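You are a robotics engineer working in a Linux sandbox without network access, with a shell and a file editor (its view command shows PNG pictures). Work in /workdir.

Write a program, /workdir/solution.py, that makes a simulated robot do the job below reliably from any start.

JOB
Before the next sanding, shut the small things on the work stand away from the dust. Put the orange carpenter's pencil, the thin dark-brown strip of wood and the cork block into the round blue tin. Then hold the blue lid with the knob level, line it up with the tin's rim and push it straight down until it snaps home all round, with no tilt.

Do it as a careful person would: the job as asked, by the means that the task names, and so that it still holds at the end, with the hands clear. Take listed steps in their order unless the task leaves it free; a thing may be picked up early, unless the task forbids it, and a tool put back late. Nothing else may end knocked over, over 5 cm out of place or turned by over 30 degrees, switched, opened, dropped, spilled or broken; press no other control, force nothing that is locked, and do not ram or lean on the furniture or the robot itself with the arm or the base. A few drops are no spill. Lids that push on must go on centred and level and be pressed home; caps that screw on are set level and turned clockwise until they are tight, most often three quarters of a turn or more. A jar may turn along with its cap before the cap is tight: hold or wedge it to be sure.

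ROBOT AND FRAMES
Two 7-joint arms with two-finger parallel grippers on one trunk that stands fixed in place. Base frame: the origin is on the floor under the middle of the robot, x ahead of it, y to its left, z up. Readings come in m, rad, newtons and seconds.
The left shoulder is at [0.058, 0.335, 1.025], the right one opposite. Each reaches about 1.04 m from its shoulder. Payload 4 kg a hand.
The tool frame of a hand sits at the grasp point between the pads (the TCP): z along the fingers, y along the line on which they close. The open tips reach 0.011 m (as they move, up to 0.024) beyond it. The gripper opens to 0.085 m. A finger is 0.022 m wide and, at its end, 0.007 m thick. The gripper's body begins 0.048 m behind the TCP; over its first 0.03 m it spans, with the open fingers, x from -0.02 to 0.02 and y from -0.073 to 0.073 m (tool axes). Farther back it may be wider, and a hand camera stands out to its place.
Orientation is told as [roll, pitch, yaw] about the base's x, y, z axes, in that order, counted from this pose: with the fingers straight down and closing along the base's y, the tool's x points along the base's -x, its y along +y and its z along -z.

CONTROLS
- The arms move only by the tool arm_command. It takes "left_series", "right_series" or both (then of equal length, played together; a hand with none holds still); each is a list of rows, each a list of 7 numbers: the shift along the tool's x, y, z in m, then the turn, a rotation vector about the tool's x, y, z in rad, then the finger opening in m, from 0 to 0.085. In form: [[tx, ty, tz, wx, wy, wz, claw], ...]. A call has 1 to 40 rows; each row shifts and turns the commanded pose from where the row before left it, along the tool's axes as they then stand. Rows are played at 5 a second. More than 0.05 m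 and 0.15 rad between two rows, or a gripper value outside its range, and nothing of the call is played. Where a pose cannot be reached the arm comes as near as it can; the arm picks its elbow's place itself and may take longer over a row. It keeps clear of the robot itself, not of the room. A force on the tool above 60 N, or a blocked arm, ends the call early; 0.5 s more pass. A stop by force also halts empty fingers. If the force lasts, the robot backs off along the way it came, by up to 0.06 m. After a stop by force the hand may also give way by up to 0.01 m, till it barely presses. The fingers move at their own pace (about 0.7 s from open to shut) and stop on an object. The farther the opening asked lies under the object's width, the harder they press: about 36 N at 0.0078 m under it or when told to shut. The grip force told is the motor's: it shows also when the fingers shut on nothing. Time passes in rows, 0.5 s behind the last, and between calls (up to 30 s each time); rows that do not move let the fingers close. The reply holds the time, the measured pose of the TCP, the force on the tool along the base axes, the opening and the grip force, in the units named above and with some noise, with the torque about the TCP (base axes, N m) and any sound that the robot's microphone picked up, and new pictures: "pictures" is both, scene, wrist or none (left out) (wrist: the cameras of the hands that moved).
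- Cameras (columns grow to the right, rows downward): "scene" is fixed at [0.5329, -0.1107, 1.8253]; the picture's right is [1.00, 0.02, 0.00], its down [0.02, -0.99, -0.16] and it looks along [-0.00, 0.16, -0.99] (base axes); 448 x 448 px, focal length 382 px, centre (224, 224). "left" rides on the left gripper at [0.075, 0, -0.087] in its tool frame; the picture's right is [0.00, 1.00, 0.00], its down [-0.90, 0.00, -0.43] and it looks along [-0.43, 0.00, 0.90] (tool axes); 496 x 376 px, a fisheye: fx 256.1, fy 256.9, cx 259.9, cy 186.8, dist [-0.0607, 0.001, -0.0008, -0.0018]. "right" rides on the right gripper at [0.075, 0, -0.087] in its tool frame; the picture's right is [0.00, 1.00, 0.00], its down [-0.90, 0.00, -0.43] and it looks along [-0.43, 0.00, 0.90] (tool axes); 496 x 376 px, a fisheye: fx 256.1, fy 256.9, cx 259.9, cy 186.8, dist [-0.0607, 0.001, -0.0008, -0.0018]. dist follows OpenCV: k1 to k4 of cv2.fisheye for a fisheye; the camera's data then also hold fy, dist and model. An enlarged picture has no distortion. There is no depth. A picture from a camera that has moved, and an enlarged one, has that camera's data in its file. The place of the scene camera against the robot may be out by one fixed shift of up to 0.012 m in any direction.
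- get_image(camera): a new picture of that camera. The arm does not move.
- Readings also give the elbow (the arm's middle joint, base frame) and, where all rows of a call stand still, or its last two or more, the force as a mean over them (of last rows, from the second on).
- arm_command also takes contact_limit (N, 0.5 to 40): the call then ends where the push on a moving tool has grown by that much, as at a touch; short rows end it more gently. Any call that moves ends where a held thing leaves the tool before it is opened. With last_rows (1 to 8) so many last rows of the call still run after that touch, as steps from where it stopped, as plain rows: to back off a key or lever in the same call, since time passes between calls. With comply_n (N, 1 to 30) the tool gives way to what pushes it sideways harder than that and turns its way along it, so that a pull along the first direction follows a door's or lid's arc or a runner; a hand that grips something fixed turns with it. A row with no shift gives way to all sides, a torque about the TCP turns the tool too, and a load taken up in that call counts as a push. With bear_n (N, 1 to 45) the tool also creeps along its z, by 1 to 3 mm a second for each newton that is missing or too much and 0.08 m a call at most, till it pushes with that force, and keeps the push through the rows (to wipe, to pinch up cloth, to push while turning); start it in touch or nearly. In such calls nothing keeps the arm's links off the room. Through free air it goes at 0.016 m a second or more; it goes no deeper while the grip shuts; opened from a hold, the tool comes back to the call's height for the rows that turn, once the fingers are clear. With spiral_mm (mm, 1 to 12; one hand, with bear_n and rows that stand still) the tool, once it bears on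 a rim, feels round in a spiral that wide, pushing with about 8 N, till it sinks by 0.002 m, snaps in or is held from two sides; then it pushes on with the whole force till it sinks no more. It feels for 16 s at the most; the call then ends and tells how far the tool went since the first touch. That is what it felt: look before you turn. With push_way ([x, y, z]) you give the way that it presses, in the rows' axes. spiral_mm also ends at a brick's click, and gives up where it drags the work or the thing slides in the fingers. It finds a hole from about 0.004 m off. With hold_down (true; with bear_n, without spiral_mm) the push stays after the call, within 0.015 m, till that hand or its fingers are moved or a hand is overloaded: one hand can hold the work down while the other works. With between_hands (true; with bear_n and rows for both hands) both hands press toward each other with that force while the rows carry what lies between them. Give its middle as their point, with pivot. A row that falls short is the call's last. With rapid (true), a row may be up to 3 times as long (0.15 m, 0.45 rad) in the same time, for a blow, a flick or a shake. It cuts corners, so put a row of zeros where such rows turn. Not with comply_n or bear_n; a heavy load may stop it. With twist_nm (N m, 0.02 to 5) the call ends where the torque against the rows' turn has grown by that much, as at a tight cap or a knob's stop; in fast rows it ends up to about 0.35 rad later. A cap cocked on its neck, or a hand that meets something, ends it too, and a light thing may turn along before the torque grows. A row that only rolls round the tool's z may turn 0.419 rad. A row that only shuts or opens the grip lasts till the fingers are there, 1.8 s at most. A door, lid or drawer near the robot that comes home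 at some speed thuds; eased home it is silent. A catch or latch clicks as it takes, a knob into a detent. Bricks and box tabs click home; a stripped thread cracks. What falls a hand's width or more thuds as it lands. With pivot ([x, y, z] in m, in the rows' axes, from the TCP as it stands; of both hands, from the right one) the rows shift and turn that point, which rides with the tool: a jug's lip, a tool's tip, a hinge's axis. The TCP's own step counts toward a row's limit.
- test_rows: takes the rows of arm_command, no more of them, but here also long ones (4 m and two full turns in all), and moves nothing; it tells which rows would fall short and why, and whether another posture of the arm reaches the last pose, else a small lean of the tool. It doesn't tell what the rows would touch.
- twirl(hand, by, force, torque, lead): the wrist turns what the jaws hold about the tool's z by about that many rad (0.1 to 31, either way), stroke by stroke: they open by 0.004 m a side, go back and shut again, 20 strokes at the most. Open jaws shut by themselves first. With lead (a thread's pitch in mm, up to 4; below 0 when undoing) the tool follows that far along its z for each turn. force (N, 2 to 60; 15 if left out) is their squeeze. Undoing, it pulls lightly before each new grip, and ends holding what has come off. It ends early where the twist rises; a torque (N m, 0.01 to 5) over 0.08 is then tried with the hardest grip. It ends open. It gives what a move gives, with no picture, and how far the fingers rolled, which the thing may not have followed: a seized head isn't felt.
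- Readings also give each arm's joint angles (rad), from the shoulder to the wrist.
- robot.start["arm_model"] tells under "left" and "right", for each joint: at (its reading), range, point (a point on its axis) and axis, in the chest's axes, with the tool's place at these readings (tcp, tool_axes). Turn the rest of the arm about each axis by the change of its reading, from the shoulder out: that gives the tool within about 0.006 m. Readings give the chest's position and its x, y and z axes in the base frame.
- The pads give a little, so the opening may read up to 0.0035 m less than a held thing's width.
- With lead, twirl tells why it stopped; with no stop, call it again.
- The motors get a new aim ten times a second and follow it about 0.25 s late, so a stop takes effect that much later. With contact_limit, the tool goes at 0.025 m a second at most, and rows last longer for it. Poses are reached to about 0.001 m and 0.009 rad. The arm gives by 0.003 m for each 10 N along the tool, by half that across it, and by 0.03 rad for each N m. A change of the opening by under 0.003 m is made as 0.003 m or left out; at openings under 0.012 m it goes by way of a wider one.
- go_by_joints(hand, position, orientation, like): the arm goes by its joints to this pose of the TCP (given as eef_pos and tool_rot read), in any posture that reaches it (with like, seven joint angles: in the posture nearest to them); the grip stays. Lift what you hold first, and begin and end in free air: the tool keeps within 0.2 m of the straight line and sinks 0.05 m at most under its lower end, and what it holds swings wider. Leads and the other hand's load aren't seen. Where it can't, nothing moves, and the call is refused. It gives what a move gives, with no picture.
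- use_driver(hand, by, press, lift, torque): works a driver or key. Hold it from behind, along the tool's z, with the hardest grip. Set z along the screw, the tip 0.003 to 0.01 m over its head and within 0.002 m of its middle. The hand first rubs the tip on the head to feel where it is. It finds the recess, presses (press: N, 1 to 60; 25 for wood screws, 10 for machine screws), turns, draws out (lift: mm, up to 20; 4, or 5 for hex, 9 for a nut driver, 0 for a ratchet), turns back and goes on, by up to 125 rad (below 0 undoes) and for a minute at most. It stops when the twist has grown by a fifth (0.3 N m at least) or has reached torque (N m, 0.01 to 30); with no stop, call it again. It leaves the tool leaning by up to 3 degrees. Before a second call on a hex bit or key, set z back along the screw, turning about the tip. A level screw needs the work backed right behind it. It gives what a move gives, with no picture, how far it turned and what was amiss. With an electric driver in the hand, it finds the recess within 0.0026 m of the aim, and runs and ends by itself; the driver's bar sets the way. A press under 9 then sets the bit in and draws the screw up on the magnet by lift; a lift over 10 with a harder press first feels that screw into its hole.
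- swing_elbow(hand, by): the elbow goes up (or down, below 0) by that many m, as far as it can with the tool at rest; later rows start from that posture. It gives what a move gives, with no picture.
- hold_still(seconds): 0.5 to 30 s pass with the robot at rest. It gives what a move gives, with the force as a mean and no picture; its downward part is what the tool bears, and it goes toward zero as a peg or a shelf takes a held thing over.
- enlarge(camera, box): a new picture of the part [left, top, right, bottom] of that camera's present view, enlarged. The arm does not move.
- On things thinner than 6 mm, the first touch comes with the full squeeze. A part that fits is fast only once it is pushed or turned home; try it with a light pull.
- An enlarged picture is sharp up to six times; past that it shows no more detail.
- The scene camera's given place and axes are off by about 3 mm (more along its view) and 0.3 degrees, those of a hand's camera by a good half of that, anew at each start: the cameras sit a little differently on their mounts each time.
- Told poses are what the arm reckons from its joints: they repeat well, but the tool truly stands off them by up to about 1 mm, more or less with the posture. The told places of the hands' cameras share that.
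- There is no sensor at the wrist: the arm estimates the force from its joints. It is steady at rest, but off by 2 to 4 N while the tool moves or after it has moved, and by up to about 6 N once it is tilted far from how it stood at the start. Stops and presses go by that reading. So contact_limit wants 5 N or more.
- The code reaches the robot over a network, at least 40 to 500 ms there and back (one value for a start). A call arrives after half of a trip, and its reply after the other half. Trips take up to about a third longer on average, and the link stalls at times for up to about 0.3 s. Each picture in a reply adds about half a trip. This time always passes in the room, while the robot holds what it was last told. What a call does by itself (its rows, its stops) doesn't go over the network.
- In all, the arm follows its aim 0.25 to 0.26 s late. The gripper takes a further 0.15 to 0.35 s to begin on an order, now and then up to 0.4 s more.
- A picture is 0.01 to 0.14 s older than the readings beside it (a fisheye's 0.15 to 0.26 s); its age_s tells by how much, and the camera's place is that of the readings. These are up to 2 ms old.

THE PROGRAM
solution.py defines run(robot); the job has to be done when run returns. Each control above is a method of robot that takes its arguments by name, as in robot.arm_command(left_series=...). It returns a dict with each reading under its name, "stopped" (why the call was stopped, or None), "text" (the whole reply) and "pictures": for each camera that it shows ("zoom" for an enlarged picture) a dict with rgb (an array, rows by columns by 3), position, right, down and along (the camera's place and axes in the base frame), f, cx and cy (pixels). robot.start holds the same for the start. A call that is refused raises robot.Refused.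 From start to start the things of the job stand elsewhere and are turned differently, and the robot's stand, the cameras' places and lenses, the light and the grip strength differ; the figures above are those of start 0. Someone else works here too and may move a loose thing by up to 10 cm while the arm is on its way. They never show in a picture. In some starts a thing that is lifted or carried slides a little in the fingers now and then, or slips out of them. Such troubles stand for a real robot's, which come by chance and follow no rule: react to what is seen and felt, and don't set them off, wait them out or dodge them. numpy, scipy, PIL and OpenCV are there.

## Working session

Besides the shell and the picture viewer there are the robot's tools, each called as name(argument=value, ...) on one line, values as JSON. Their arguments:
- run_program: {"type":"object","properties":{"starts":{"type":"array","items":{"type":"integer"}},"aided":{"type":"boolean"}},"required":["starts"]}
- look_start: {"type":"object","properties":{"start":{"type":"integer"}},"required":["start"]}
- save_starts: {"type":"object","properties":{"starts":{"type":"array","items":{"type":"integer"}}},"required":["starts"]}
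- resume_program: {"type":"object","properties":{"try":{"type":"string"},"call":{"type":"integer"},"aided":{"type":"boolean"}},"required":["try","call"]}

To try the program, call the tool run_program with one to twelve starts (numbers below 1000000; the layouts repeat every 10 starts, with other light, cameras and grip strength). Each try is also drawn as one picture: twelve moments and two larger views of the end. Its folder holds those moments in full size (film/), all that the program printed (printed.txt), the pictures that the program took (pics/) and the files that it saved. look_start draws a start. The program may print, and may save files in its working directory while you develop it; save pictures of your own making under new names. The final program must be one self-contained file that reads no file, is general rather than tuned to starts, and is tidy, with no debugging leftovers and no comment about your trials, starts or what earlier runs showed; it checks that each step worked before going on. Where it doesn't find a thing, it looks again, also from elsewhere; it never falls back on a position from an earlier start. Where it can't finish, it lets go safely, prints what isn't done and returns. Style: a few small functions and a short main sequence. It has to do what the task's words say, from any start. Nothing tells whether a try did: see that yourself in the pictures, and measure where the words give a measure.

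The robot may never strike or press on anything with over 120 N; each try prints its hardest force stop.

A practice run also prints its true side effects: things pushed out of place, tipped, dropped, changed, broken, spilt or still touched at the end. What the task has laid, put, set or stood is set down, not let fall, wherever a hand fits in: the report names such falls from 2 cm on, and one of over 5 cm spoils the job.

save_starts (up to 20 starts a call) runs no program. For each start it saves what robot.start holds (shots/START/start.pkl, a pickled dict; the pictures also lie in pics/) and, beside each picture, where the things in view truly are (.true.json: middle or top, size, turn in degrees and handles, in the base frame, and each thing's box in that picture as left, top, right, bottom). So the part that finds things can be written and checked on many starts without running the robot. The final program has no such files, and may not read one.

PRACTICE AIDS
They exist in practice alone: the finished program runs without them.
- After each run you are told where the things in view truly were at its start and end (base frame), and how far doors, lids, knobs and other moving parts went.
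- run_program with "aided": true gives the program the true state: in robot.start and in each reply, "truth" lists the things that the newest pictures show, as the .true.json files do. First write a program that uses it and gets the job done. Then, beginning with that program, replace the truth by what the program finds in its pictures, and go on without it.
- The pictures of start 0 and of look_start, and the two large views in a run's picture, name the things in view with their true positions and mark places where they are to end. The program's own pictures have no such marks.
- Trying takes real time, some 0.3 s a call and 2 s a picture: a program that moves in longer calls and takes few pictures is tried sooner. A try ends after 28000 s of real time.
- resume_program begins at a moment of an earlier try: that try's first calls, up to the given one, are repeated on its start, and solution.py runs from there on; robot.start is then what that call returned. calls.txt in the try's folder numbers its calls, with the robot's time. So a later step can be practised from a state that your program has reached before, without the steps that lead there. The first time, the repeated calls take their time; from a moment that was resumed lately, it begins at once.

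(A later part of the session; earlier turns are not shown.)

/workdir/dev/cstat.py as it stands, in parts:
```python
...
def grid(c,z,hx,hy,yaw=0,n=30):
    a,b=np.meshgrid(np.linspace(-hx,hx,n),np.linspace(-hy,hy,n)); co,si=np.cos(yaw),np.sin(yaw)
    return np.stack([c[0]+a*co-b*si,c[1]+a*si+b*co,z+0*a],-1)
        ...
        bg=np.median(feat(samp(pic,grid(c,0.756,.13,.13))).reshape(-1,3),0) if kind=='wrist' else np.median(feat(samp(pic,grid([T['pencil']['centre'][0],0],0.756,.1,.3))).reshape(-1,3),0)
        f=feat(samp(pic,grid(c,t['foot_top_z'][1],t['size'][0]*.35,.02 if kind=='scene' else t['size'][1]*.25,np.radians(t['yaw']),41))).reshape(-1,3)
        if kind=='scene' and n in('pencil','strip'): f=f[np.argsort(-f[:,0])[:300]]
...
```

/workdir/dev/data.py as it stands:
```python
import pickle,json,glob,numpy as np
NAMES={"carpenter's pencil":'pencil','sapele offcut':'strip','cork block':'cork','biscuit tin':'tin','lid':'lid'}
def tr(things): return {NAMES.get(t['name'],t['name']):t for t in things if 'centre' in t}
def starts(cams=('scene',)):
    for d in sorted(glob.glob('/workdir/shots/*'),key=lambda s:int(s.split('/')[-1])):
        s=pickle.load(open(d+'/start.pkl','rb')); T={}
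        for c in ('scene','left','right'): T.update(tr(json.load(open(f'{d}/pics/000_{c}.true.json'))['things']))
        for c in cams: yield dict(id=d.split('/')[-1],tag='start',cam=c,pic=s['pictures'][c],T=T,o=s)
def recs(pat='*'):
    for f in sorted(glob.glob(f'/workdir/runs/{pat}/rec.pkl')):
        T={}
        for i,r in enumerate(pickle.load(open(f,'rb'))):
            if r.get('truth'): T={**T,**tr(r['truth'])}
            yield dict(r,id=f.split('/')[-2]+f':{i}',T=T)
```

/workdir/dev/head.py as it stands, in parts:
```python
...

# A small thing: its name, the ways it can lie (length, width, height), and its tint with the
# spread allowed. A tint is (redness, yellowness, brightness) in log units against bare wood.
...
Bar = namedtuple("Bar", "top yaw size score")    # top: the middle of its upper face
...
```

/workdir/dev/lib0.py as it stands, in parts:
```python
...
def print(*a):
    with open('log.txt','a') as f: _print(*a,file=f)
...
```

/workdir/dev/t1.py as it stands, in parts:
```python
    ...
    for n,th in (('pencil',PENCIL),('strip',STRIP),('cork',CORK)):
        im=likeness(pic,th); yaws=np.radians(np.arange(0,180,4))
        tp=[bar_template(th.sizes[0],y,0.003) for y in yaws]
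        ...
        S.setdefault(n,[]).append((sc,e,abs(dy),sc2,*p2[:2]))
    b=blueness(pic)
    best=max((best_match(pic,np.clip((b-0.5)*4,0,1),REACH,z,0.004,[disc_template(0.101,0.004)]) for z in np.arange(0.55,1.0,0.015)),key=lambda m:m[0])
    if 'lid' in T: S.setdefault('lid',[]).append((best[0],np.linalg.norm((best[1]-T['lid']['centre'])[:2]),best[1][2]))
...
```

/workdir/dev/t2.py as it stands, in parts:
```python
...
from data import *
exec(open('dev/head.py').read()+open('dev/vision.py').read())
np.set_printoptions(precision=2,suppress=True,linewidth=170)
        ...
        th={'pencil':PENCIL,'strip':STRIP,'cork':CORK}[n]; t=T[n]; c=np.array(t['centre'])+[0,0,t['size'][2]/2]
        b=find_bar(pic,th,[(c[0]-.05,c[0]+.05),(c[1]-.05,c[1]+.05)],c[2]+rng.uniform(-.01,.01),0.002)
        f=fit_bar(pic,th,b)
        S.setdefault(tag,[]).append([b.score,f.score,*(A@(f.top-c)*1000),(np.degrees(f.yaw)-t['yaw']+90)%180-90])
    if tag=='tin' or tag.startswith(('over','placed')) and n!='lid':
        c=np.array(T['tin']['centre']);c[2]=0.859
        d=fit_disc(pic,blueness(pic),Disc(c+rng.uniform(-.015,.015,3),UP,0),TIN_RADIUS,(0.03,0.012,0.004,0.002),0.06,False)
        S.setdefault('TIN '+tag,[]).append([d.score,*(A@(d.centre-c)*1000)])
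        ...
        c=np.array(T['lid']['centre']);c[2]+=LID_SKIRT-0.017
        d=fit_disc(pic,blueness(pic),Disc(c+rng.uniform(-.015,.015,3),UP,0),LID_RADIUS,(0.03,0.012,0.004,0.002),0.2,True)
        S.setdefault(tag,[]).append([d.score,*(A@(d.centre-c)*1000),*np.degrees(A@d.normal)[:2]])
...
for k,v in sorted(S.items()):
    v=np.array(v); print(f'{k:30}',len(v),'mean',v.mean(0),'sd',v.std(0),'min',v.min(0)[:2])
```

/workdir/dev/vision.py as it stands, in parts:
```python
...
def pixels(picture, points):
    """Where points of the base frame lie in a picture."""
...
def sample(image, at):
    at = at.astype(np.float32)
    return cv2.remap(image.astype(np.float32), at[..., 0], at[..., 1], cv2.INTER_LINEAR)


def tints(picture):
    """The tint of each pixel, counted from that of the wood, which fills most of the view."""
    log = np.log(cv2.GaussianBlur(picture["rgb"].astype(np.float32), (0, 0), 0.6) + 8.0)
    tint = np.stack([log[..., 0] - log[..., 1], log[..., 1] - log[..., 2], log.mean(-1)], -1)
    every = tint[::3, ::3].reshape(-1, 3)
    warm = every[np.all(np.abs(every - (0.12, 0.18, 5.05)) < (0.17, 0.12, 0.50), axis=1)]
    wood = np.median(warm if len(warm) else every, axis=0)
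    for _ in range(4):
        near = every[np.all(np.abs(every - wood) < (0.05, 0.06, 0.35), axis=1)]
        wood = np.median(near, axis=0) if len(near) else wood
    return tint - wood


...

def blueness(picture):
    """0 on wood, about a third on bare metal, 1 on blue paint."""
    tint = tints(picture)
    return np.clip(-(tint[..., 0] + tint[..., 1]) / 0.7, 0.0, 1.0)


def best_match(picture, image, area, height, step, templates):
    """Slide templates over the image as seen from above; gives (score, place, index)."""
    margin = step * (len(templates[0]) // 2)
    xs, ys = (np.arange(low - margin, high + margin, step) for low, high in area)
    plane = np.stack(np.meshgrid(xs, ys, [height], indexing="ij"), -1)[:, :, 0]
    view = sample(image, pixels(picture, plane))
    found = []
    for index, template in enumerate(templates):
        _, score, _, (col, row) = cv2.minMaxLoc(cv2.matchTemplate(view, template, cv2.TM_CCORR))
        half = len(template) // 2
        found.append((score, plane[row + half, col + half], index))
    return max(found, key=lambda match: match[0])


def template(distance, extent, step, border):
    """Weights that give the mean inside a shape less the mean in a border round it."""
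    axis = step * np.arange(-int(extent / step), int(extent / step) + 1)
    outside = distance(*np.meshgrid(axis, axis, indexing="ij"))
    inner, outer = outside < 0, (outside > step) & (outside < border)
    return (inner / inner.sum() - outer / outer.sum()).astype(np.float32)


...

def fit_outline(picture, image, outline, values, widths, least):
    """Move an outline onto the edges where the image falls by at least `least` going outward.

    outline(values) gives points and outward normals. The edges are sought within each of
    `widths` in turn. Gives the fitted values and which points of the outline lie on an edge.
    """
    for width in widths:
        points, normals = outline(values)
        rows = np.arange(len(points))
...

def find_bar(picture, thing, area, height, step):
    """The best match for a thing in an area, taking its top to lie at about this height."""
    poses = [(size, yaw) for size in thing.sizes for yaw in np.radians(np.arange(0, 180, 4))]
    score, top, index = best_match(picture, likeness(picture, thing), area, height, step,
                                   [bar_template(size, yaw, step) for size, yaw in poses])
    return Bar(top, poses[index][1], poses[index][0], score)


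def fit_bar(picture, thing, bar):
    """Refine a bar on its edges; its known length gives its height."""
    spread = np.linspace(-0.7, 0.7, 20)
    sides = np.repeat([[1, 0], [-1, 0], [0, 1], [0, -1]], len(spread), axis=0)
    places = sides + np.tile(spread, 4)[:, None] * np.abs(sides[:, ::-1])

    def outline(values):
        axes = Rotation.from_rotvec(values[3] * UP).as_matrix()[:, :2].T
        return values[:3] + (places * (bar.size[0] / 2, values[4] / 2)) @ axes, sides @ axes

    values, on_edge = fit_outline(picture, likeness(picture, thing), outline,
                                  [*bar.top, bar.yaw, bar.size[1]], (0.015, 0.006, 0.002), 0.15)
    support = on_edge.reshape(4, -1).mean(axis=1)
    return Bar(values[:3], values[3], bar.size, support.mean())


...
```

View /workdir/pics/a.png

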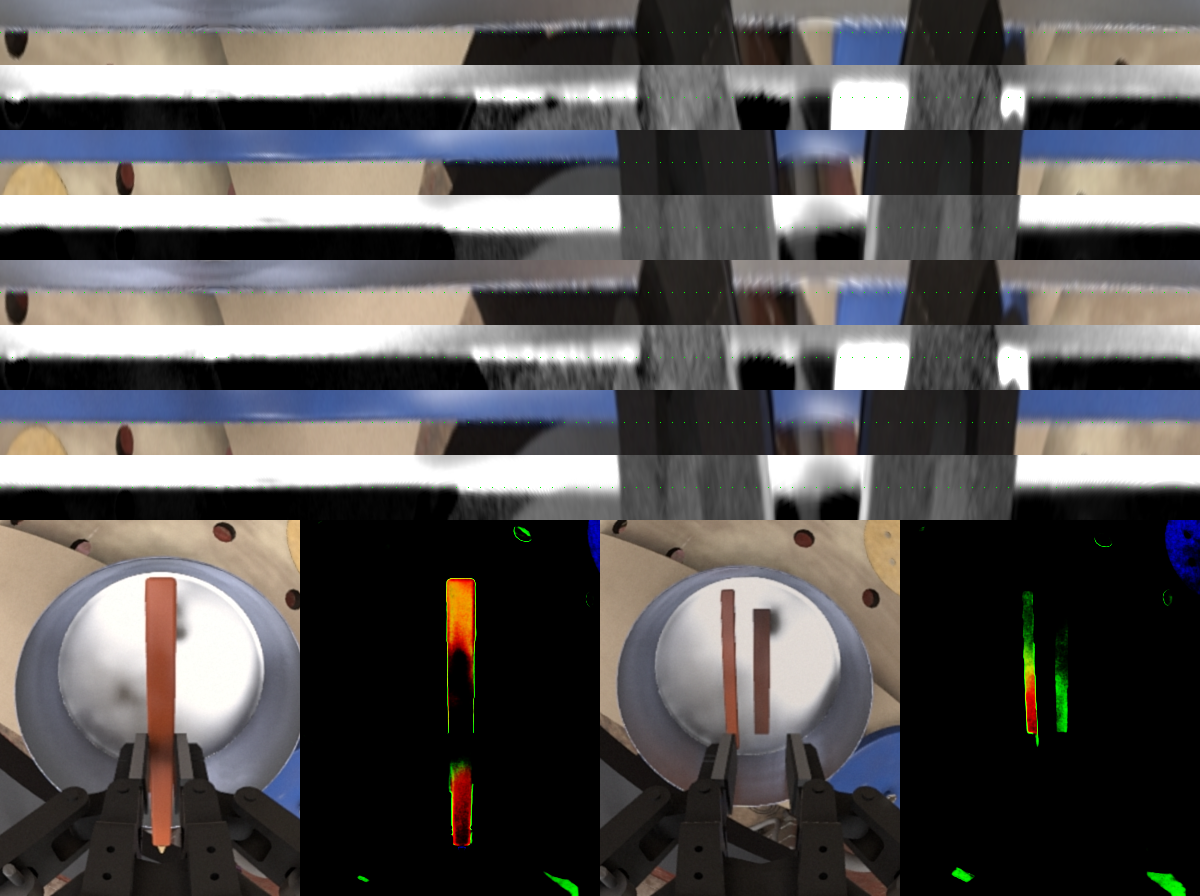

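```bash
cd /workdir; python3 - <<'E'
h=open('dev/head.py').read()
a=h.index('# A small thing'); b=h.index('TIN_RADIUS')
h=h[:a]+'''# Colours are ranges of (redness, yellowness, brightness), in log units against bare wood.
ORANGE = ((0.20, 0.65), (-0.06, 0.24), (-0.40, 0.40))
DARK_BROWN = ((0.17, 0.46), (-0.08, 0.14), (-0.85, -0.28))
REDDISH = ((0.11, 0.75), (-0.19, 0.28), (-1.00, 0.40))
TAN = ((0.07, 0.21), (0.08, 0.32), (-0.75, 0.40))

# A small thing: the ways it can lie (length, width, height), its colour on the stand, and the
# wider range that it shows in the hand's shadow or in the glare of the tin.
Thing = namedtuple("Thing", "name sizes colour close_colour")
PENCIL = Thing("pencil", [(0.170, 0.013, 0.007)], ORANGE, REDDISH)
STRIP = Thing("wood strip", [(0.130, 0.016, 0.006)], DARK_BROWN, REDDISH)
CORK = Thing("cork block", [(0.110, 0.060, 0.030), (0.110, 0.030, 0.060)], TAN, TAN)

'''+h[b:]
open('dev/head.py','w').write(h)
s=open('dev/vision.py').read()
a=s.index('def tints'); b=s.index('def best_match')
s=s[:a]+'''def tints(rgb):
    """Redness, yellowness and brightness."""
    log = np.log(rgb)
    return np.stack([log[..., 0] - log[..., 1], log[..., 1] - log[..., 2], log.mean(-1)], -1)


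def balanced(picture):
    """The picture divided by the colour of the bare wood, the commonest warm tone in it."""
    rgb = cv2.GaussianBlur(picture["rgb"].astype(np.float32), (0, 0), 0.6) + 8.0
    colours = rgb[::3, ::3].reshape(-1, 3)
    tint = tints(colours)
    wood, window = np.array([170.0, 150.0, 125.0]), (0.17, 0.12, 0.50)
    for _ in range(5):
        near = np.all(np.abs(tint - tints(wood)) < window, axis=1)
        if near.any():
            wood, window = np.median(colours[near], axis=0), (0.05, 0.06, 0.35)
    return rgb / wood


def likeness(picture, colour):
    """1 where a pixel lies within a colour's ranges, falling softly to 0 outside them."""
    low, high = np.transpose(colour)
    tint = tints(balanced(picture))
    inside = np.minimum(tint - low, high - tint) / (high - low)
    return np.clip(0.5 + 4.0 * inside.min(axis=-1), 0.0, 1.0)


def blue_excess(picture):
    """About 0 on wood and in the dark, higher on bare metal, highest on blue paint."""
    rgb = balanced(picture)
    return rgb[..., 2] - rgb[..., 0]


'''+s[b:]
a=s.index('def template'); b=s.index('def fit_outline')
s=s[:a]+'''def grid(extent, step):
    axis = step * np.arange(-int(extent / step), int(extent / step) + 1)
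    return np.meshgrid(axis, axis, indexing="ij")


def weights(*zones):
    """A template that sums the means over some (weight, mask) zones."""
    return sum(weight * mask / max(mask.sum(), 1) for weight, mask in zones).astype(np.float32)


def bar_template(size, yaw, step):
    """Rewards a filled bar, its ends most, and penalises what goes on beyond its sides or ends."""
    x, y = grid(np.hypot(*size[:2]) / 2 + 0.018, step)
    along = np.abs(x * np.cos(yaw) + y * np.sin(yaw)) - size[0] / 2
    across = np.abs(y * np.cos(yaw) - x * np.sin(yaw)) - size[1] / 2
    body = (along < 0) & (across < -0.001)
    return weights((0.5, body), (0.5, body & (along > -0.02)),
                   (-1.0, (along < 0) & (np.abs(across - 0.007) < 0.004)),
                   (-0.8, (across < 0) & (np.abs(along - 0.011) < 0.006)))


def disc_template(radius, step):
    beyond = np.hypot(*grid(radius + 0.02, step)) - radius
    return weights((1.0, beyond < 0), (-1.0, np.abs(beyond - 0.01) < 0.006))


'''+s[b:]
s=s.replace('''def find_bar(picture, thing, area, height, step):''','''def find_bar(picture, thing, colour, area, height, step):''').replace("best_match(picture, likeness(picture, thing), area","best_match(picture, likeness(picture, colour), area").replace("fit_outline(picture, likeness(picture, thing), outline","fit_outline(picture, likeness(picture, thing.close_colour), outline")
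s=s.replace("return Bar(values[:3], values[3], bar.size, support.mean())","return Bar(values[:3], values[3], (bar.size[0], values[4], bar.size[2]), support)")
open('dev/vision.py','w').write(s)
t=open('dev/t1.py').read().replace("likeness(pic,th)","likeness(pic,th.colour)").replace("b=blueness(pic)","b=likeness(pic,((-0.7,-0.12),(-1.0,-0.30),(-1.2,0.6)))").replace("np.clip((b-0.5)*4,0,1)","b")
open('dev/t1.py','w').write(t)
t=open('dev/t2.py').read().replace("find_bar(pic,th,","find_bar(pic,th,th.close_colour,").replace("blueness","blue_excess").replace("[b.score,f.score,","[b.score,f.score.mean(),f.score.min(),f.size[1]*1000,").replace(",0.06,False",",0.04,False").replace(",0.2,True",",0.1,True").replace("v.min(0)[:2]","v.min(0)[:3]")
open('dev/t2.py','w').write(t)
E
python3 dev/t1.py & python3 dev/t2.py > /tmp/t2.txt; wait; cat /tmp/t2.txt
```

```text
pencil min [0.883 0.    0.    0.224 0.452 0.19 ] med [0.944 0.006 0.    0.258 0.589 0.288] max [0.97  0.013 0.    0.279 0.671 0.406]
   worst [ 8 31 29 27] [0.883 0.91  0.916 0.916] [ 4 43 32]
strip min [ 0.858  0.001  0.     0.248  0.272 -0.473] med [0.936 0.006 1.    0.362 0.589 0.447] max [0.989 0.015 2.    0.511 0.77  0.649]
   worst [23 11 28  5] [0.858 0.869 0.872 0.874] [ 9  4 43]
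cork min [ 0.616  0.001  0.     0.049  0.407 -0.65 ] med [0.91  0.008 4.    0.142 0.68  0.054] max [0.97  0.021 4.    0.339 0.812 0.649]
   worst [22 27 23  3] [0.616 0.754 0.761 0.798] [34 18 20]
lid min [0.6   0.002 0.745] med [0.969 0.007 0.775] max [0.983 0.017 0.79 ]
   worst [ 5 18 20  9] [0.6   0.766 0.852 0.88 ] [32  7  9]
DIFF gripped lid               7 mean [ 0.3   0.   -2.55] sd [0.24 0.56 0.23] min [-0.19 -0.67 -2.91]
DIFF hover lid                 7 mean [ 1.08 -0.15 -4.81] sd [0.63 0.43 0.54] min [-0.41 -0.66 -5.39]
DIFF lifted lid                7 mean [ 0.55 -0.08 -2.45] sd [0.32 0.24 0.83] min [-0.16 -0.41 -4.26]
DIFF low lid                   7 mean [ 0.43  0.13 -2.92] sd [0.5  0.31 0.43] min [-0.22 -0.5  -3.48]
DIFF over lid                  5 mean [ 0.87  0.14 -2.77] sd [0.27 0.21 0.26] min [ 0.45 -0.08 -3.18]
DIFF snapped lid               5 mean [ 0.44  0.16 -2.5 ] sd [0.26 0.36 0.23] min [ 0.02 -0.33 -2.73]
DIFF touch lid                 5 mean [ 0.56  0.07 -2.37] sd [0.42 0.34 0.29] min [-0.27 -0.46 -2.69]
TIN over carpenter's pencil    6 mean [0.64 0.71 0.56 1.41] sd [0.01 2.   1.3  1.74] min [ 0.63 -2.05 -1.15]
TIN over cork block            6 mean [ 0.71  0.56 -0.13 -0.5 ] sd [0.   1.72 1.79 2.26] min [ 0.71 -1.65 -1.84]
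TIN over sapele offcut         6 mean [0.65 0.6  0.5  1.48] sd [0.01 1.87 1.21 1.85] min [ 0.64 -1.41 -1.25]
TIN placed carpenter's pencil  6 mean [0.73 0.82 0.27 1.25] sd [0.01 1.73 1.29 1.71] min [ 0.72 -1.21 -1.4 ]
TIN placed cork block          6 mean [ 0.88  0.7  -0.3   0.01] sd [0.01 1.83 1.89 2.39] min [ 0.87 -1.85 -2.13]
TIN placed sapele offcut       6 mean [0.78 1.23 0.46 1.03] sd [0.   2.25 0.98 1.82] min [ 0.78 -1.   -0.91]
TIN tin                        7 mean [0.76 0.58 0.33 1.65] sd [0.01 1.84 1.07 2.07] min [ 0.76 -1.21 -1.13]
gripped lid                    7 mean [ 0.74  0.88  0.34 -0.9  -0.34  0.07] sd [0.   1.71 0.85 2.06 0.17 0.05] min [ 0.74 -0.82 -1.39]
hover carpenter's pencil       6 mean [ 0.96  0.99  0.95 14.86 -0.16  0.65  2.94  0.3 ] sd [0.03 0.01 0.04 0.17 2.19 1.08 1.77 0.18] min [0.89 0.96 0.9 ]
hover cork block               6 mean [ 0.89  0.99  0.98 59.82  0.51  0.1  -6.48 -0.16] sd [0.04 0.01 0.03 0.31 2.3  1.48 3.86 0.27] min [0.84 0.99 0.95]
hover lid                      7 mean [ 0.92  1.66  0.18 -3.16 -0.22  0.27] sd [0.01 1.8  0.96 2.02 0.2  0.08] min [ 0.92  0.17 -1.65]
hover sapele offcut            6 mean [ 0.96  1.    0.98 17.08  0.63  0.59  0.39 -0.04] sd [0.02 0.01 0.02 0.25 1.35 1.27 1.59 0.28] min [0.92 0.99 0.95]
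lifted carpenter's pencil      6 mean [ 0.83  0.8   0.49 13.06  0.47  0.46  0.74  0.24] sd [0.11 0.02 0.13 0.23 1.98 0.8  1.57 0.22] min [0.66 0.77 0.3 ]
lifted cork block              6 mean [ 0.83  0.82  0.6  56.01 -4.15 -0.15 -0.5   0.  ] sd [0.07 0.03 0.08 0.36 1.55 1.49 2.31 0.08] min [0.73 0.76 0.45]
lifted lid                     7 mean [ 0.76  1.13  0.25 -0.8  -0.43  0.09] sd [0.05 1.67 0.87 1.56 0.14 0.09] min [ 0.73 -0.42 -1.04]
lifted sapele offcut           6 mean [ 0.81  0.86  0.68 16.04 -0.38  0.03  0.83  0.08] sd [0.07 0.02 0.04 0.11 1.28 0.67 1.9  0.23] min [0.67 0.82 0.6 ]
low carpenter's pencil         6 mean [ 0.93  1.    0.98 14.09  0.51  0.64  1.41  0.11] sd [0.07 0.01 0.02 0.02 1.24 1.01 1.64 0.12] min [0.78 0.99 0.95]
low cork block                 6 mean [ 0.89  0.99  0.96 59.19  0.04  0.12 -4.88 -0.11] sd [0.1  0.01 0.03 0.58 2.06 1.41 3.01 0.23] min [0.72 0.96 0.9 ]
low lid                        7 mean [ 0.87  1.01  0.46 -1.27 -0.15  0.06] sd [0.   1.92 0.86 2.08 0.17 0.1 ] min [ 0.86 -1.28 -0.83]
low sapele offcut              6 mean [ 0.9   0.99  0.94 16.72 -0.15  0.21  0.26 -0.12] sd [0.03 0.02 0.07 0.12 1.43 0.78 2.09 0.23] min [0.84 0.95 0.8 ]
over carpenter's pencil        6 mean [ 0.77  0.8   0.48 12.42  1.3   0.1   1.62 -0.05] sd [0.07 0.04 0.04 0.35 1.61 1.08 3.09 0.3 ] min [0.68 0.73 0.45]
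over cork block                6 mean [ 0.79  0.8   0.67 56.13 -3.76 -0.15 -1.14 -0.23] sd [0.08 0.05 0.04 0.14 1.64 1.33 2.26 0.36] min [0.63 0.71 0.6 ]
over lid                       5 mean [ 0.74  2.13  0.58 -2.37 -0.32  0.23] sd [0.   1.65 1.11 0.72 0.19 0.1 ] min [ 0.74 -0.25 -0.85]
over sapele offcut             6 mean [ 0.74  0.69  0.33 17.5  -0.4  -1.25  4.22  0.2 ] sd [0.03 0.07 0.05 1.63 2.12 1.37 8.44 0.24] min [0.7  0.55 0.3 ]
placed carpenter's pencil      6 mean [ 0.83  1.    0.98 11.95  1.29  0.02  0.85 -0.05] sd [0.06 0.01 0.02 0.13 1.61 1.35 1.65 0.23] min [0.74 0.99 0.95]
placed cork block              6 mean [ 0.85  0.98  0.92 59.17  1.53 -0.45 -7.13  0.23] sd [0.06 0.02 0.08 0.04 1.87 2.07 2.32 0.36] min [0.8  0.94 0.8 ]
placed sapele offcut           6 mean [ 0.8   1.    0.99 13.18 -0.59 -4.54  0.14 -0.22] sd [ 0.06  0.    0.02  1.18  6.24  9.85 13.16  0.46] min [0.72 0.99 0.95]
snapped lid                    5 mean [ 0.74  1.7   0.61 -2.1  -0.3   0.21] sd [0.   1.69 1.23 0.68 0.18 0.05] min [ 0.74 -0.84 -1.32]
touch lid                      5 mean [ 0.74  1.82  0.52 -1.96 -0.33  0.29] sd [0.   1.74 1.29 0.67 0.19 0.12] min [ 0.74 -0.42 -1.  ]
```

```bash
cd /workdir; python3 - <<'E'
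s=open('dev/vision.py').read()
s=s.replace('''    """Redness, yellowness and brightness."""
    log = np.log(rgb)
    return np.stack([log[..., 0] - log[..., 1], log[..., 1] - log[..., 2], log.mean(-1)], -1)
''','''    """Redness (against green), warmth (red against blue) and brightness, in log units."""
    return np.log(rgb) @ np.array([[1, -2, 1], [1, 0, -1], [1 / 3, 1 / 3, 1 / 3]]).T
''').replace("(0.17, 0.12, 0.50)","(0.15, 0.22, 0.50)").replace("(0.05, 0.06, 0.35)","(0.05, 0.10, 0.35)")
open('dev/vision.py','w').write(s)
E
cat > dev/t3.py <<'E'
import sys; sys.path.insert(0,'dev')
from data import *
exec(open('dev/head.py').read()+open('dev/vision.py').read())
np.set_printoptions(precision=2,suppress=True,linewidth=170)
def patch(c,z,hx,hy,yaw=0,n=21):
    a,b=np.meshgrid(np.linspace(-hx,hx,n),np.linspace(-hy,hy,n)); co,si=np.cos(yaw),np.sin(yaw)
    return np.stack([c[0]+a*co-b*si,c[1]+a*si+b*co,z+0*a],-1)
S={}
for r in list(starts())+list(recs('006*')):
    T=dict(r['T']);pic=r['pic'];kind='scene' if r['cam']=='scene' else r['tag'].split()[0]
    if kind=='scene' and r['tag'] not in('start','scene'): continue
    t=tints(balanced(pic))
    o=np.array(T['tin']['centre'])-[.44,.1,0]
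    T['disc']=dict(centre=[.68+o[0],.065+o[1],.757],size=[.1,.1],yaw=0,foot_top_z=[0,.757])
    T['table']=dict(centre=[.6+o[0],.2+o[1],.757],size=[.05,.1],yaw=0,foot_top_z=[0,.757])
    T['mdf']=dict(centre=[.39+o[0],.26+o[1],.757],size=[.05,.1],yaw=0,foot_top_z=[0,.774])
    names=['pencil','strip','cork','lid','disc','table','mdf'] if kind=='scene' else [NAMES[r['tag'].split(' ',1)[1]]] if ' ' in r['tag'] else []
    if r['tag']=='hover cork block': names+=['disc','table']
    for n in names:
        if n not in T: continue
        x=T[n]; c=x['centre']; thin=kind=='scene' and n in('pencil','strip')
        f=sample(t,pixels(pic,patch(c,x['foot_top_z'][1],x['size'][0]*.35,.02 if thin else x['size'][1]*.2,np.radians(x['yaw'])))).reshape(-1,3)
        if thin: f=f[np.argsort(-f[:,0]-f[:,1])[:90]]
        S.setdefault((n,kind),[]).append(np.percentile(f,[10,50,90],axis=0))
for k,v in sorted(S.items()):
    v=np.array(v); print(f'{str(k):24}',len(v),'p10min',np.percentile(v[:,0],3,axis=0),'med',np.percentile(v[:,1],3,axis=0),np.percentile(v[:,1],97,axis=0),'p90max',np.percentile(v[:,2],97,axis=0))
E
python3 dev/t3.py
```

```text
('cork', 'hover')        6 p10min [-0.1   0.23 -0.18] med [-0.08  0.27 -0.07] [-0.06  0.29 -0.04] p90max [-0.05  0.33  0.02]
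('cork', 'lifted')       6 p10min [-0.09  0.24 -0.7 ] med [-0.07  0.29 -0.35] [-0.06  0.3  -0.21] p90max [-0.04  0.34 -0.01]
('cork', 'low')          6 p10min [-0.1   0.24 -0.34] med [-0.08  0.29 -0.17] [-0.07  0.31 -0.1 ] p90max [-0.06  0.35  0.03]
('cork', 'over')         6 p10min [-0.09  0.26 -0.6 ] med [-0.07  0.31 -0.42] [-0.06  0.32 -0.33] p90max [-0.04  0.37 -0.23]
('cork', 'placed')       6 p10min [-0.1   0.25 -0.3 ] med [-0.09  0.29 -0.21] [-0.08  0.3  -0.16] p90max [-0.07  0.34 -0.13]
('cork', 'scene')        46 p10min [-0.09  0.23 -0.07] med [-0.08  0.27 -0.04] [-0.07  0.29  0.02] p90max [-0.05  0.33  0.06]
('disc', 'hover')        6 p10min [-0.16  0.02 -0.03] med [-0.14  0.03  0.  ] [-0.02  0.22  0.08] p90max [-0.02  0.28  0.13]
('disc', 'scene')        46 p10min [-0.16  0.17 -0.  ] med [-0.13  0.22  0.04] [-0.12  0.24  0.08] p90max [-0.09  0.3   0.11]
('lid', 'gripped')       7 p10min [ 0.09 -1.09 -1.4 ] med [ 0.22 -0.95 -0.64] [ 0.23 -0.92 -0.59] p90max [ 0.27 -0.26 -0.25]
('lid', 'hover')         7 p10min [ 0.18 -1.07 -0.45] med [ 0.23 -0.98 -0.35] [ 0.25 -0.96 -0.3 ] p90max [ 0.27 -0.62 -0.16]
('lid', 'lifted')        7 p10min [ 0.09 -1.11 -1.36] med [ 0.21 -1.   -0.58] [ 0.24 -0.95 -0.4 ] p90max [ 0.27 -0.27 -0.2 ]
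('lid', 'low')           7 p10min [ 0.11 -1.1  -1.1 ] med [ 0.23 -1.01 -0.5 ] [ 0.25 -0.99 -0.45] p90max [ 0.28 -0.31 -0.23]
('lid', 'over')          6 p10min [ 0.07 -1.07 -1.61] med [ 0.19 -0.92 -0.71] [ 0.23 -0.58 -0.56] p90max [ 0.26 -0.18 -0.22]
('lid', 'scene')         41 p10min [ 0.11 -1.08 -0.55] med [ 0.19 -0.99 -0.38] [ 0.26 -0.62  0.08] p90max [ 0.28 -0.35  0.27]
('lid', 'snapped')       6 p10min [ 0.09 -1.07 -1.52] med [ 0.22 -0.93 -0.65] [ 0.23 -0.88 -0.58] p90max [ 0.27 -0.23 -0.25]
('lid', 'touch')         6 p10min [ 0.09 -1.08 -1.52] med [ 0.22 -0.93 -0.66] [ 0.23 -0.88 -0.58] p90max [ 0.27 -0.23 -0.26]
('mdf', 'scene')         46 p10min [-0.01 -0.32 -1.24] med [-0.   -0.23 -0.65] [0.07 0.01 0.18] p90max [0.09 0.02 0.26]
('pencil', 'hover')      6 p10min [ 0.27  0.37 -0.32] med [ 0.28  0.46 -0.17] [ 0.31  0.48 -0.13] p90max [ 0.33  0.55 -0.04]
('pencil', 'lifted')     6 p10min [ 0.3   0.32 -0.82] med [ 0.31  0.39 -0.28] [ 0.34  0.48 -0.19] p90max [ 0.36  0.74 -0.04]
('pencil', 'low')        6 p10min [ 0.3   0.37 -0.5 ] med [ 0.32  0.48 -0.2 ] [ 0.33  0.53 -0.13] p90max [ 0.35  0.73 -0.05]
('pencil', 'over')       6 p10min [ 0.27  0.49 -0.99] med [ 0.31  0.64 -0.63] [ 0.33  0.69 -0.53] p90max [ 0.37  0.9  -0.38]
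('pencil', 'placed')     6 p10min [ 0.3   0.23 -0.54] med [ 0.32  0.31 -0.44] [ 0.36  0.36 -0.4 ] p90max [ 0.38  0.55 -0.26]
('pencil', 'scene')      46 p10min [ 0.24  0.34 -1.31] med [ 0.27  0.36 -0.25] [ 0.32  0.58 -0.06] p90max [ 0.41  0.68 -0.03]
('strip', 'hover')       6 p10min [ 0.28  0.29 -0.67] med [ 0.3   0.33 -0.56] [ 0.3   0.39 -0.51] p90max [ 0.32  0.44 -0.45]
('strip', 'lifted')      6 p10min [ 0.26  0.21 -1.49] med [ 0.28  0.3  -0.86] [ 0.29  0.38 -0.75] p90max [ 0.32  0.42 -0.57]
('strip', 'low')         6 p10min [ 0.27  0.3  -0.84] med [ 0.29  0.35 -0.74] [ 0.3   0.41 -0.61] p90max [ 0.32  0.45 -0.48]
('strip', 'over')        6 p10min [ 0.24  0.1  -1.31] med [ 0.27  0.24 -0.91] [ 0.29  0.27 -0.8 ] p90max [ 0.32  0.36 -0.56]
('strip', 'placed')      6 p10min [ 0.24  0.11 -0.66] med [ 0.26  0.16 -0.61] [ 0.3   0.19 -0.56] p90max [ 0.32  0.24 -0.52]
('strip', 'scene')       46 p10min [ 0.26  0.28 -1.46] med [ 0.28  0.3  -0.55] [ 0.31  0.34 -0.45] p90max [ 0.4   0.55 -0.43]
('table', 'hover')       6 p10min [ 0.   -0.03 -1.14] med [ 0.01 -0.02 -0.04] [ 0.02 -0.01  0.06] p90max [0.06 0.   0.1 ]
('table', 'scene')       46 p10min [-0.01 -0.04 -0.07] med [ 0.01 -0.03 -0.04] [ 0.02 -0.01  0.06] p90max [0.03 0.01 0.09]
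```

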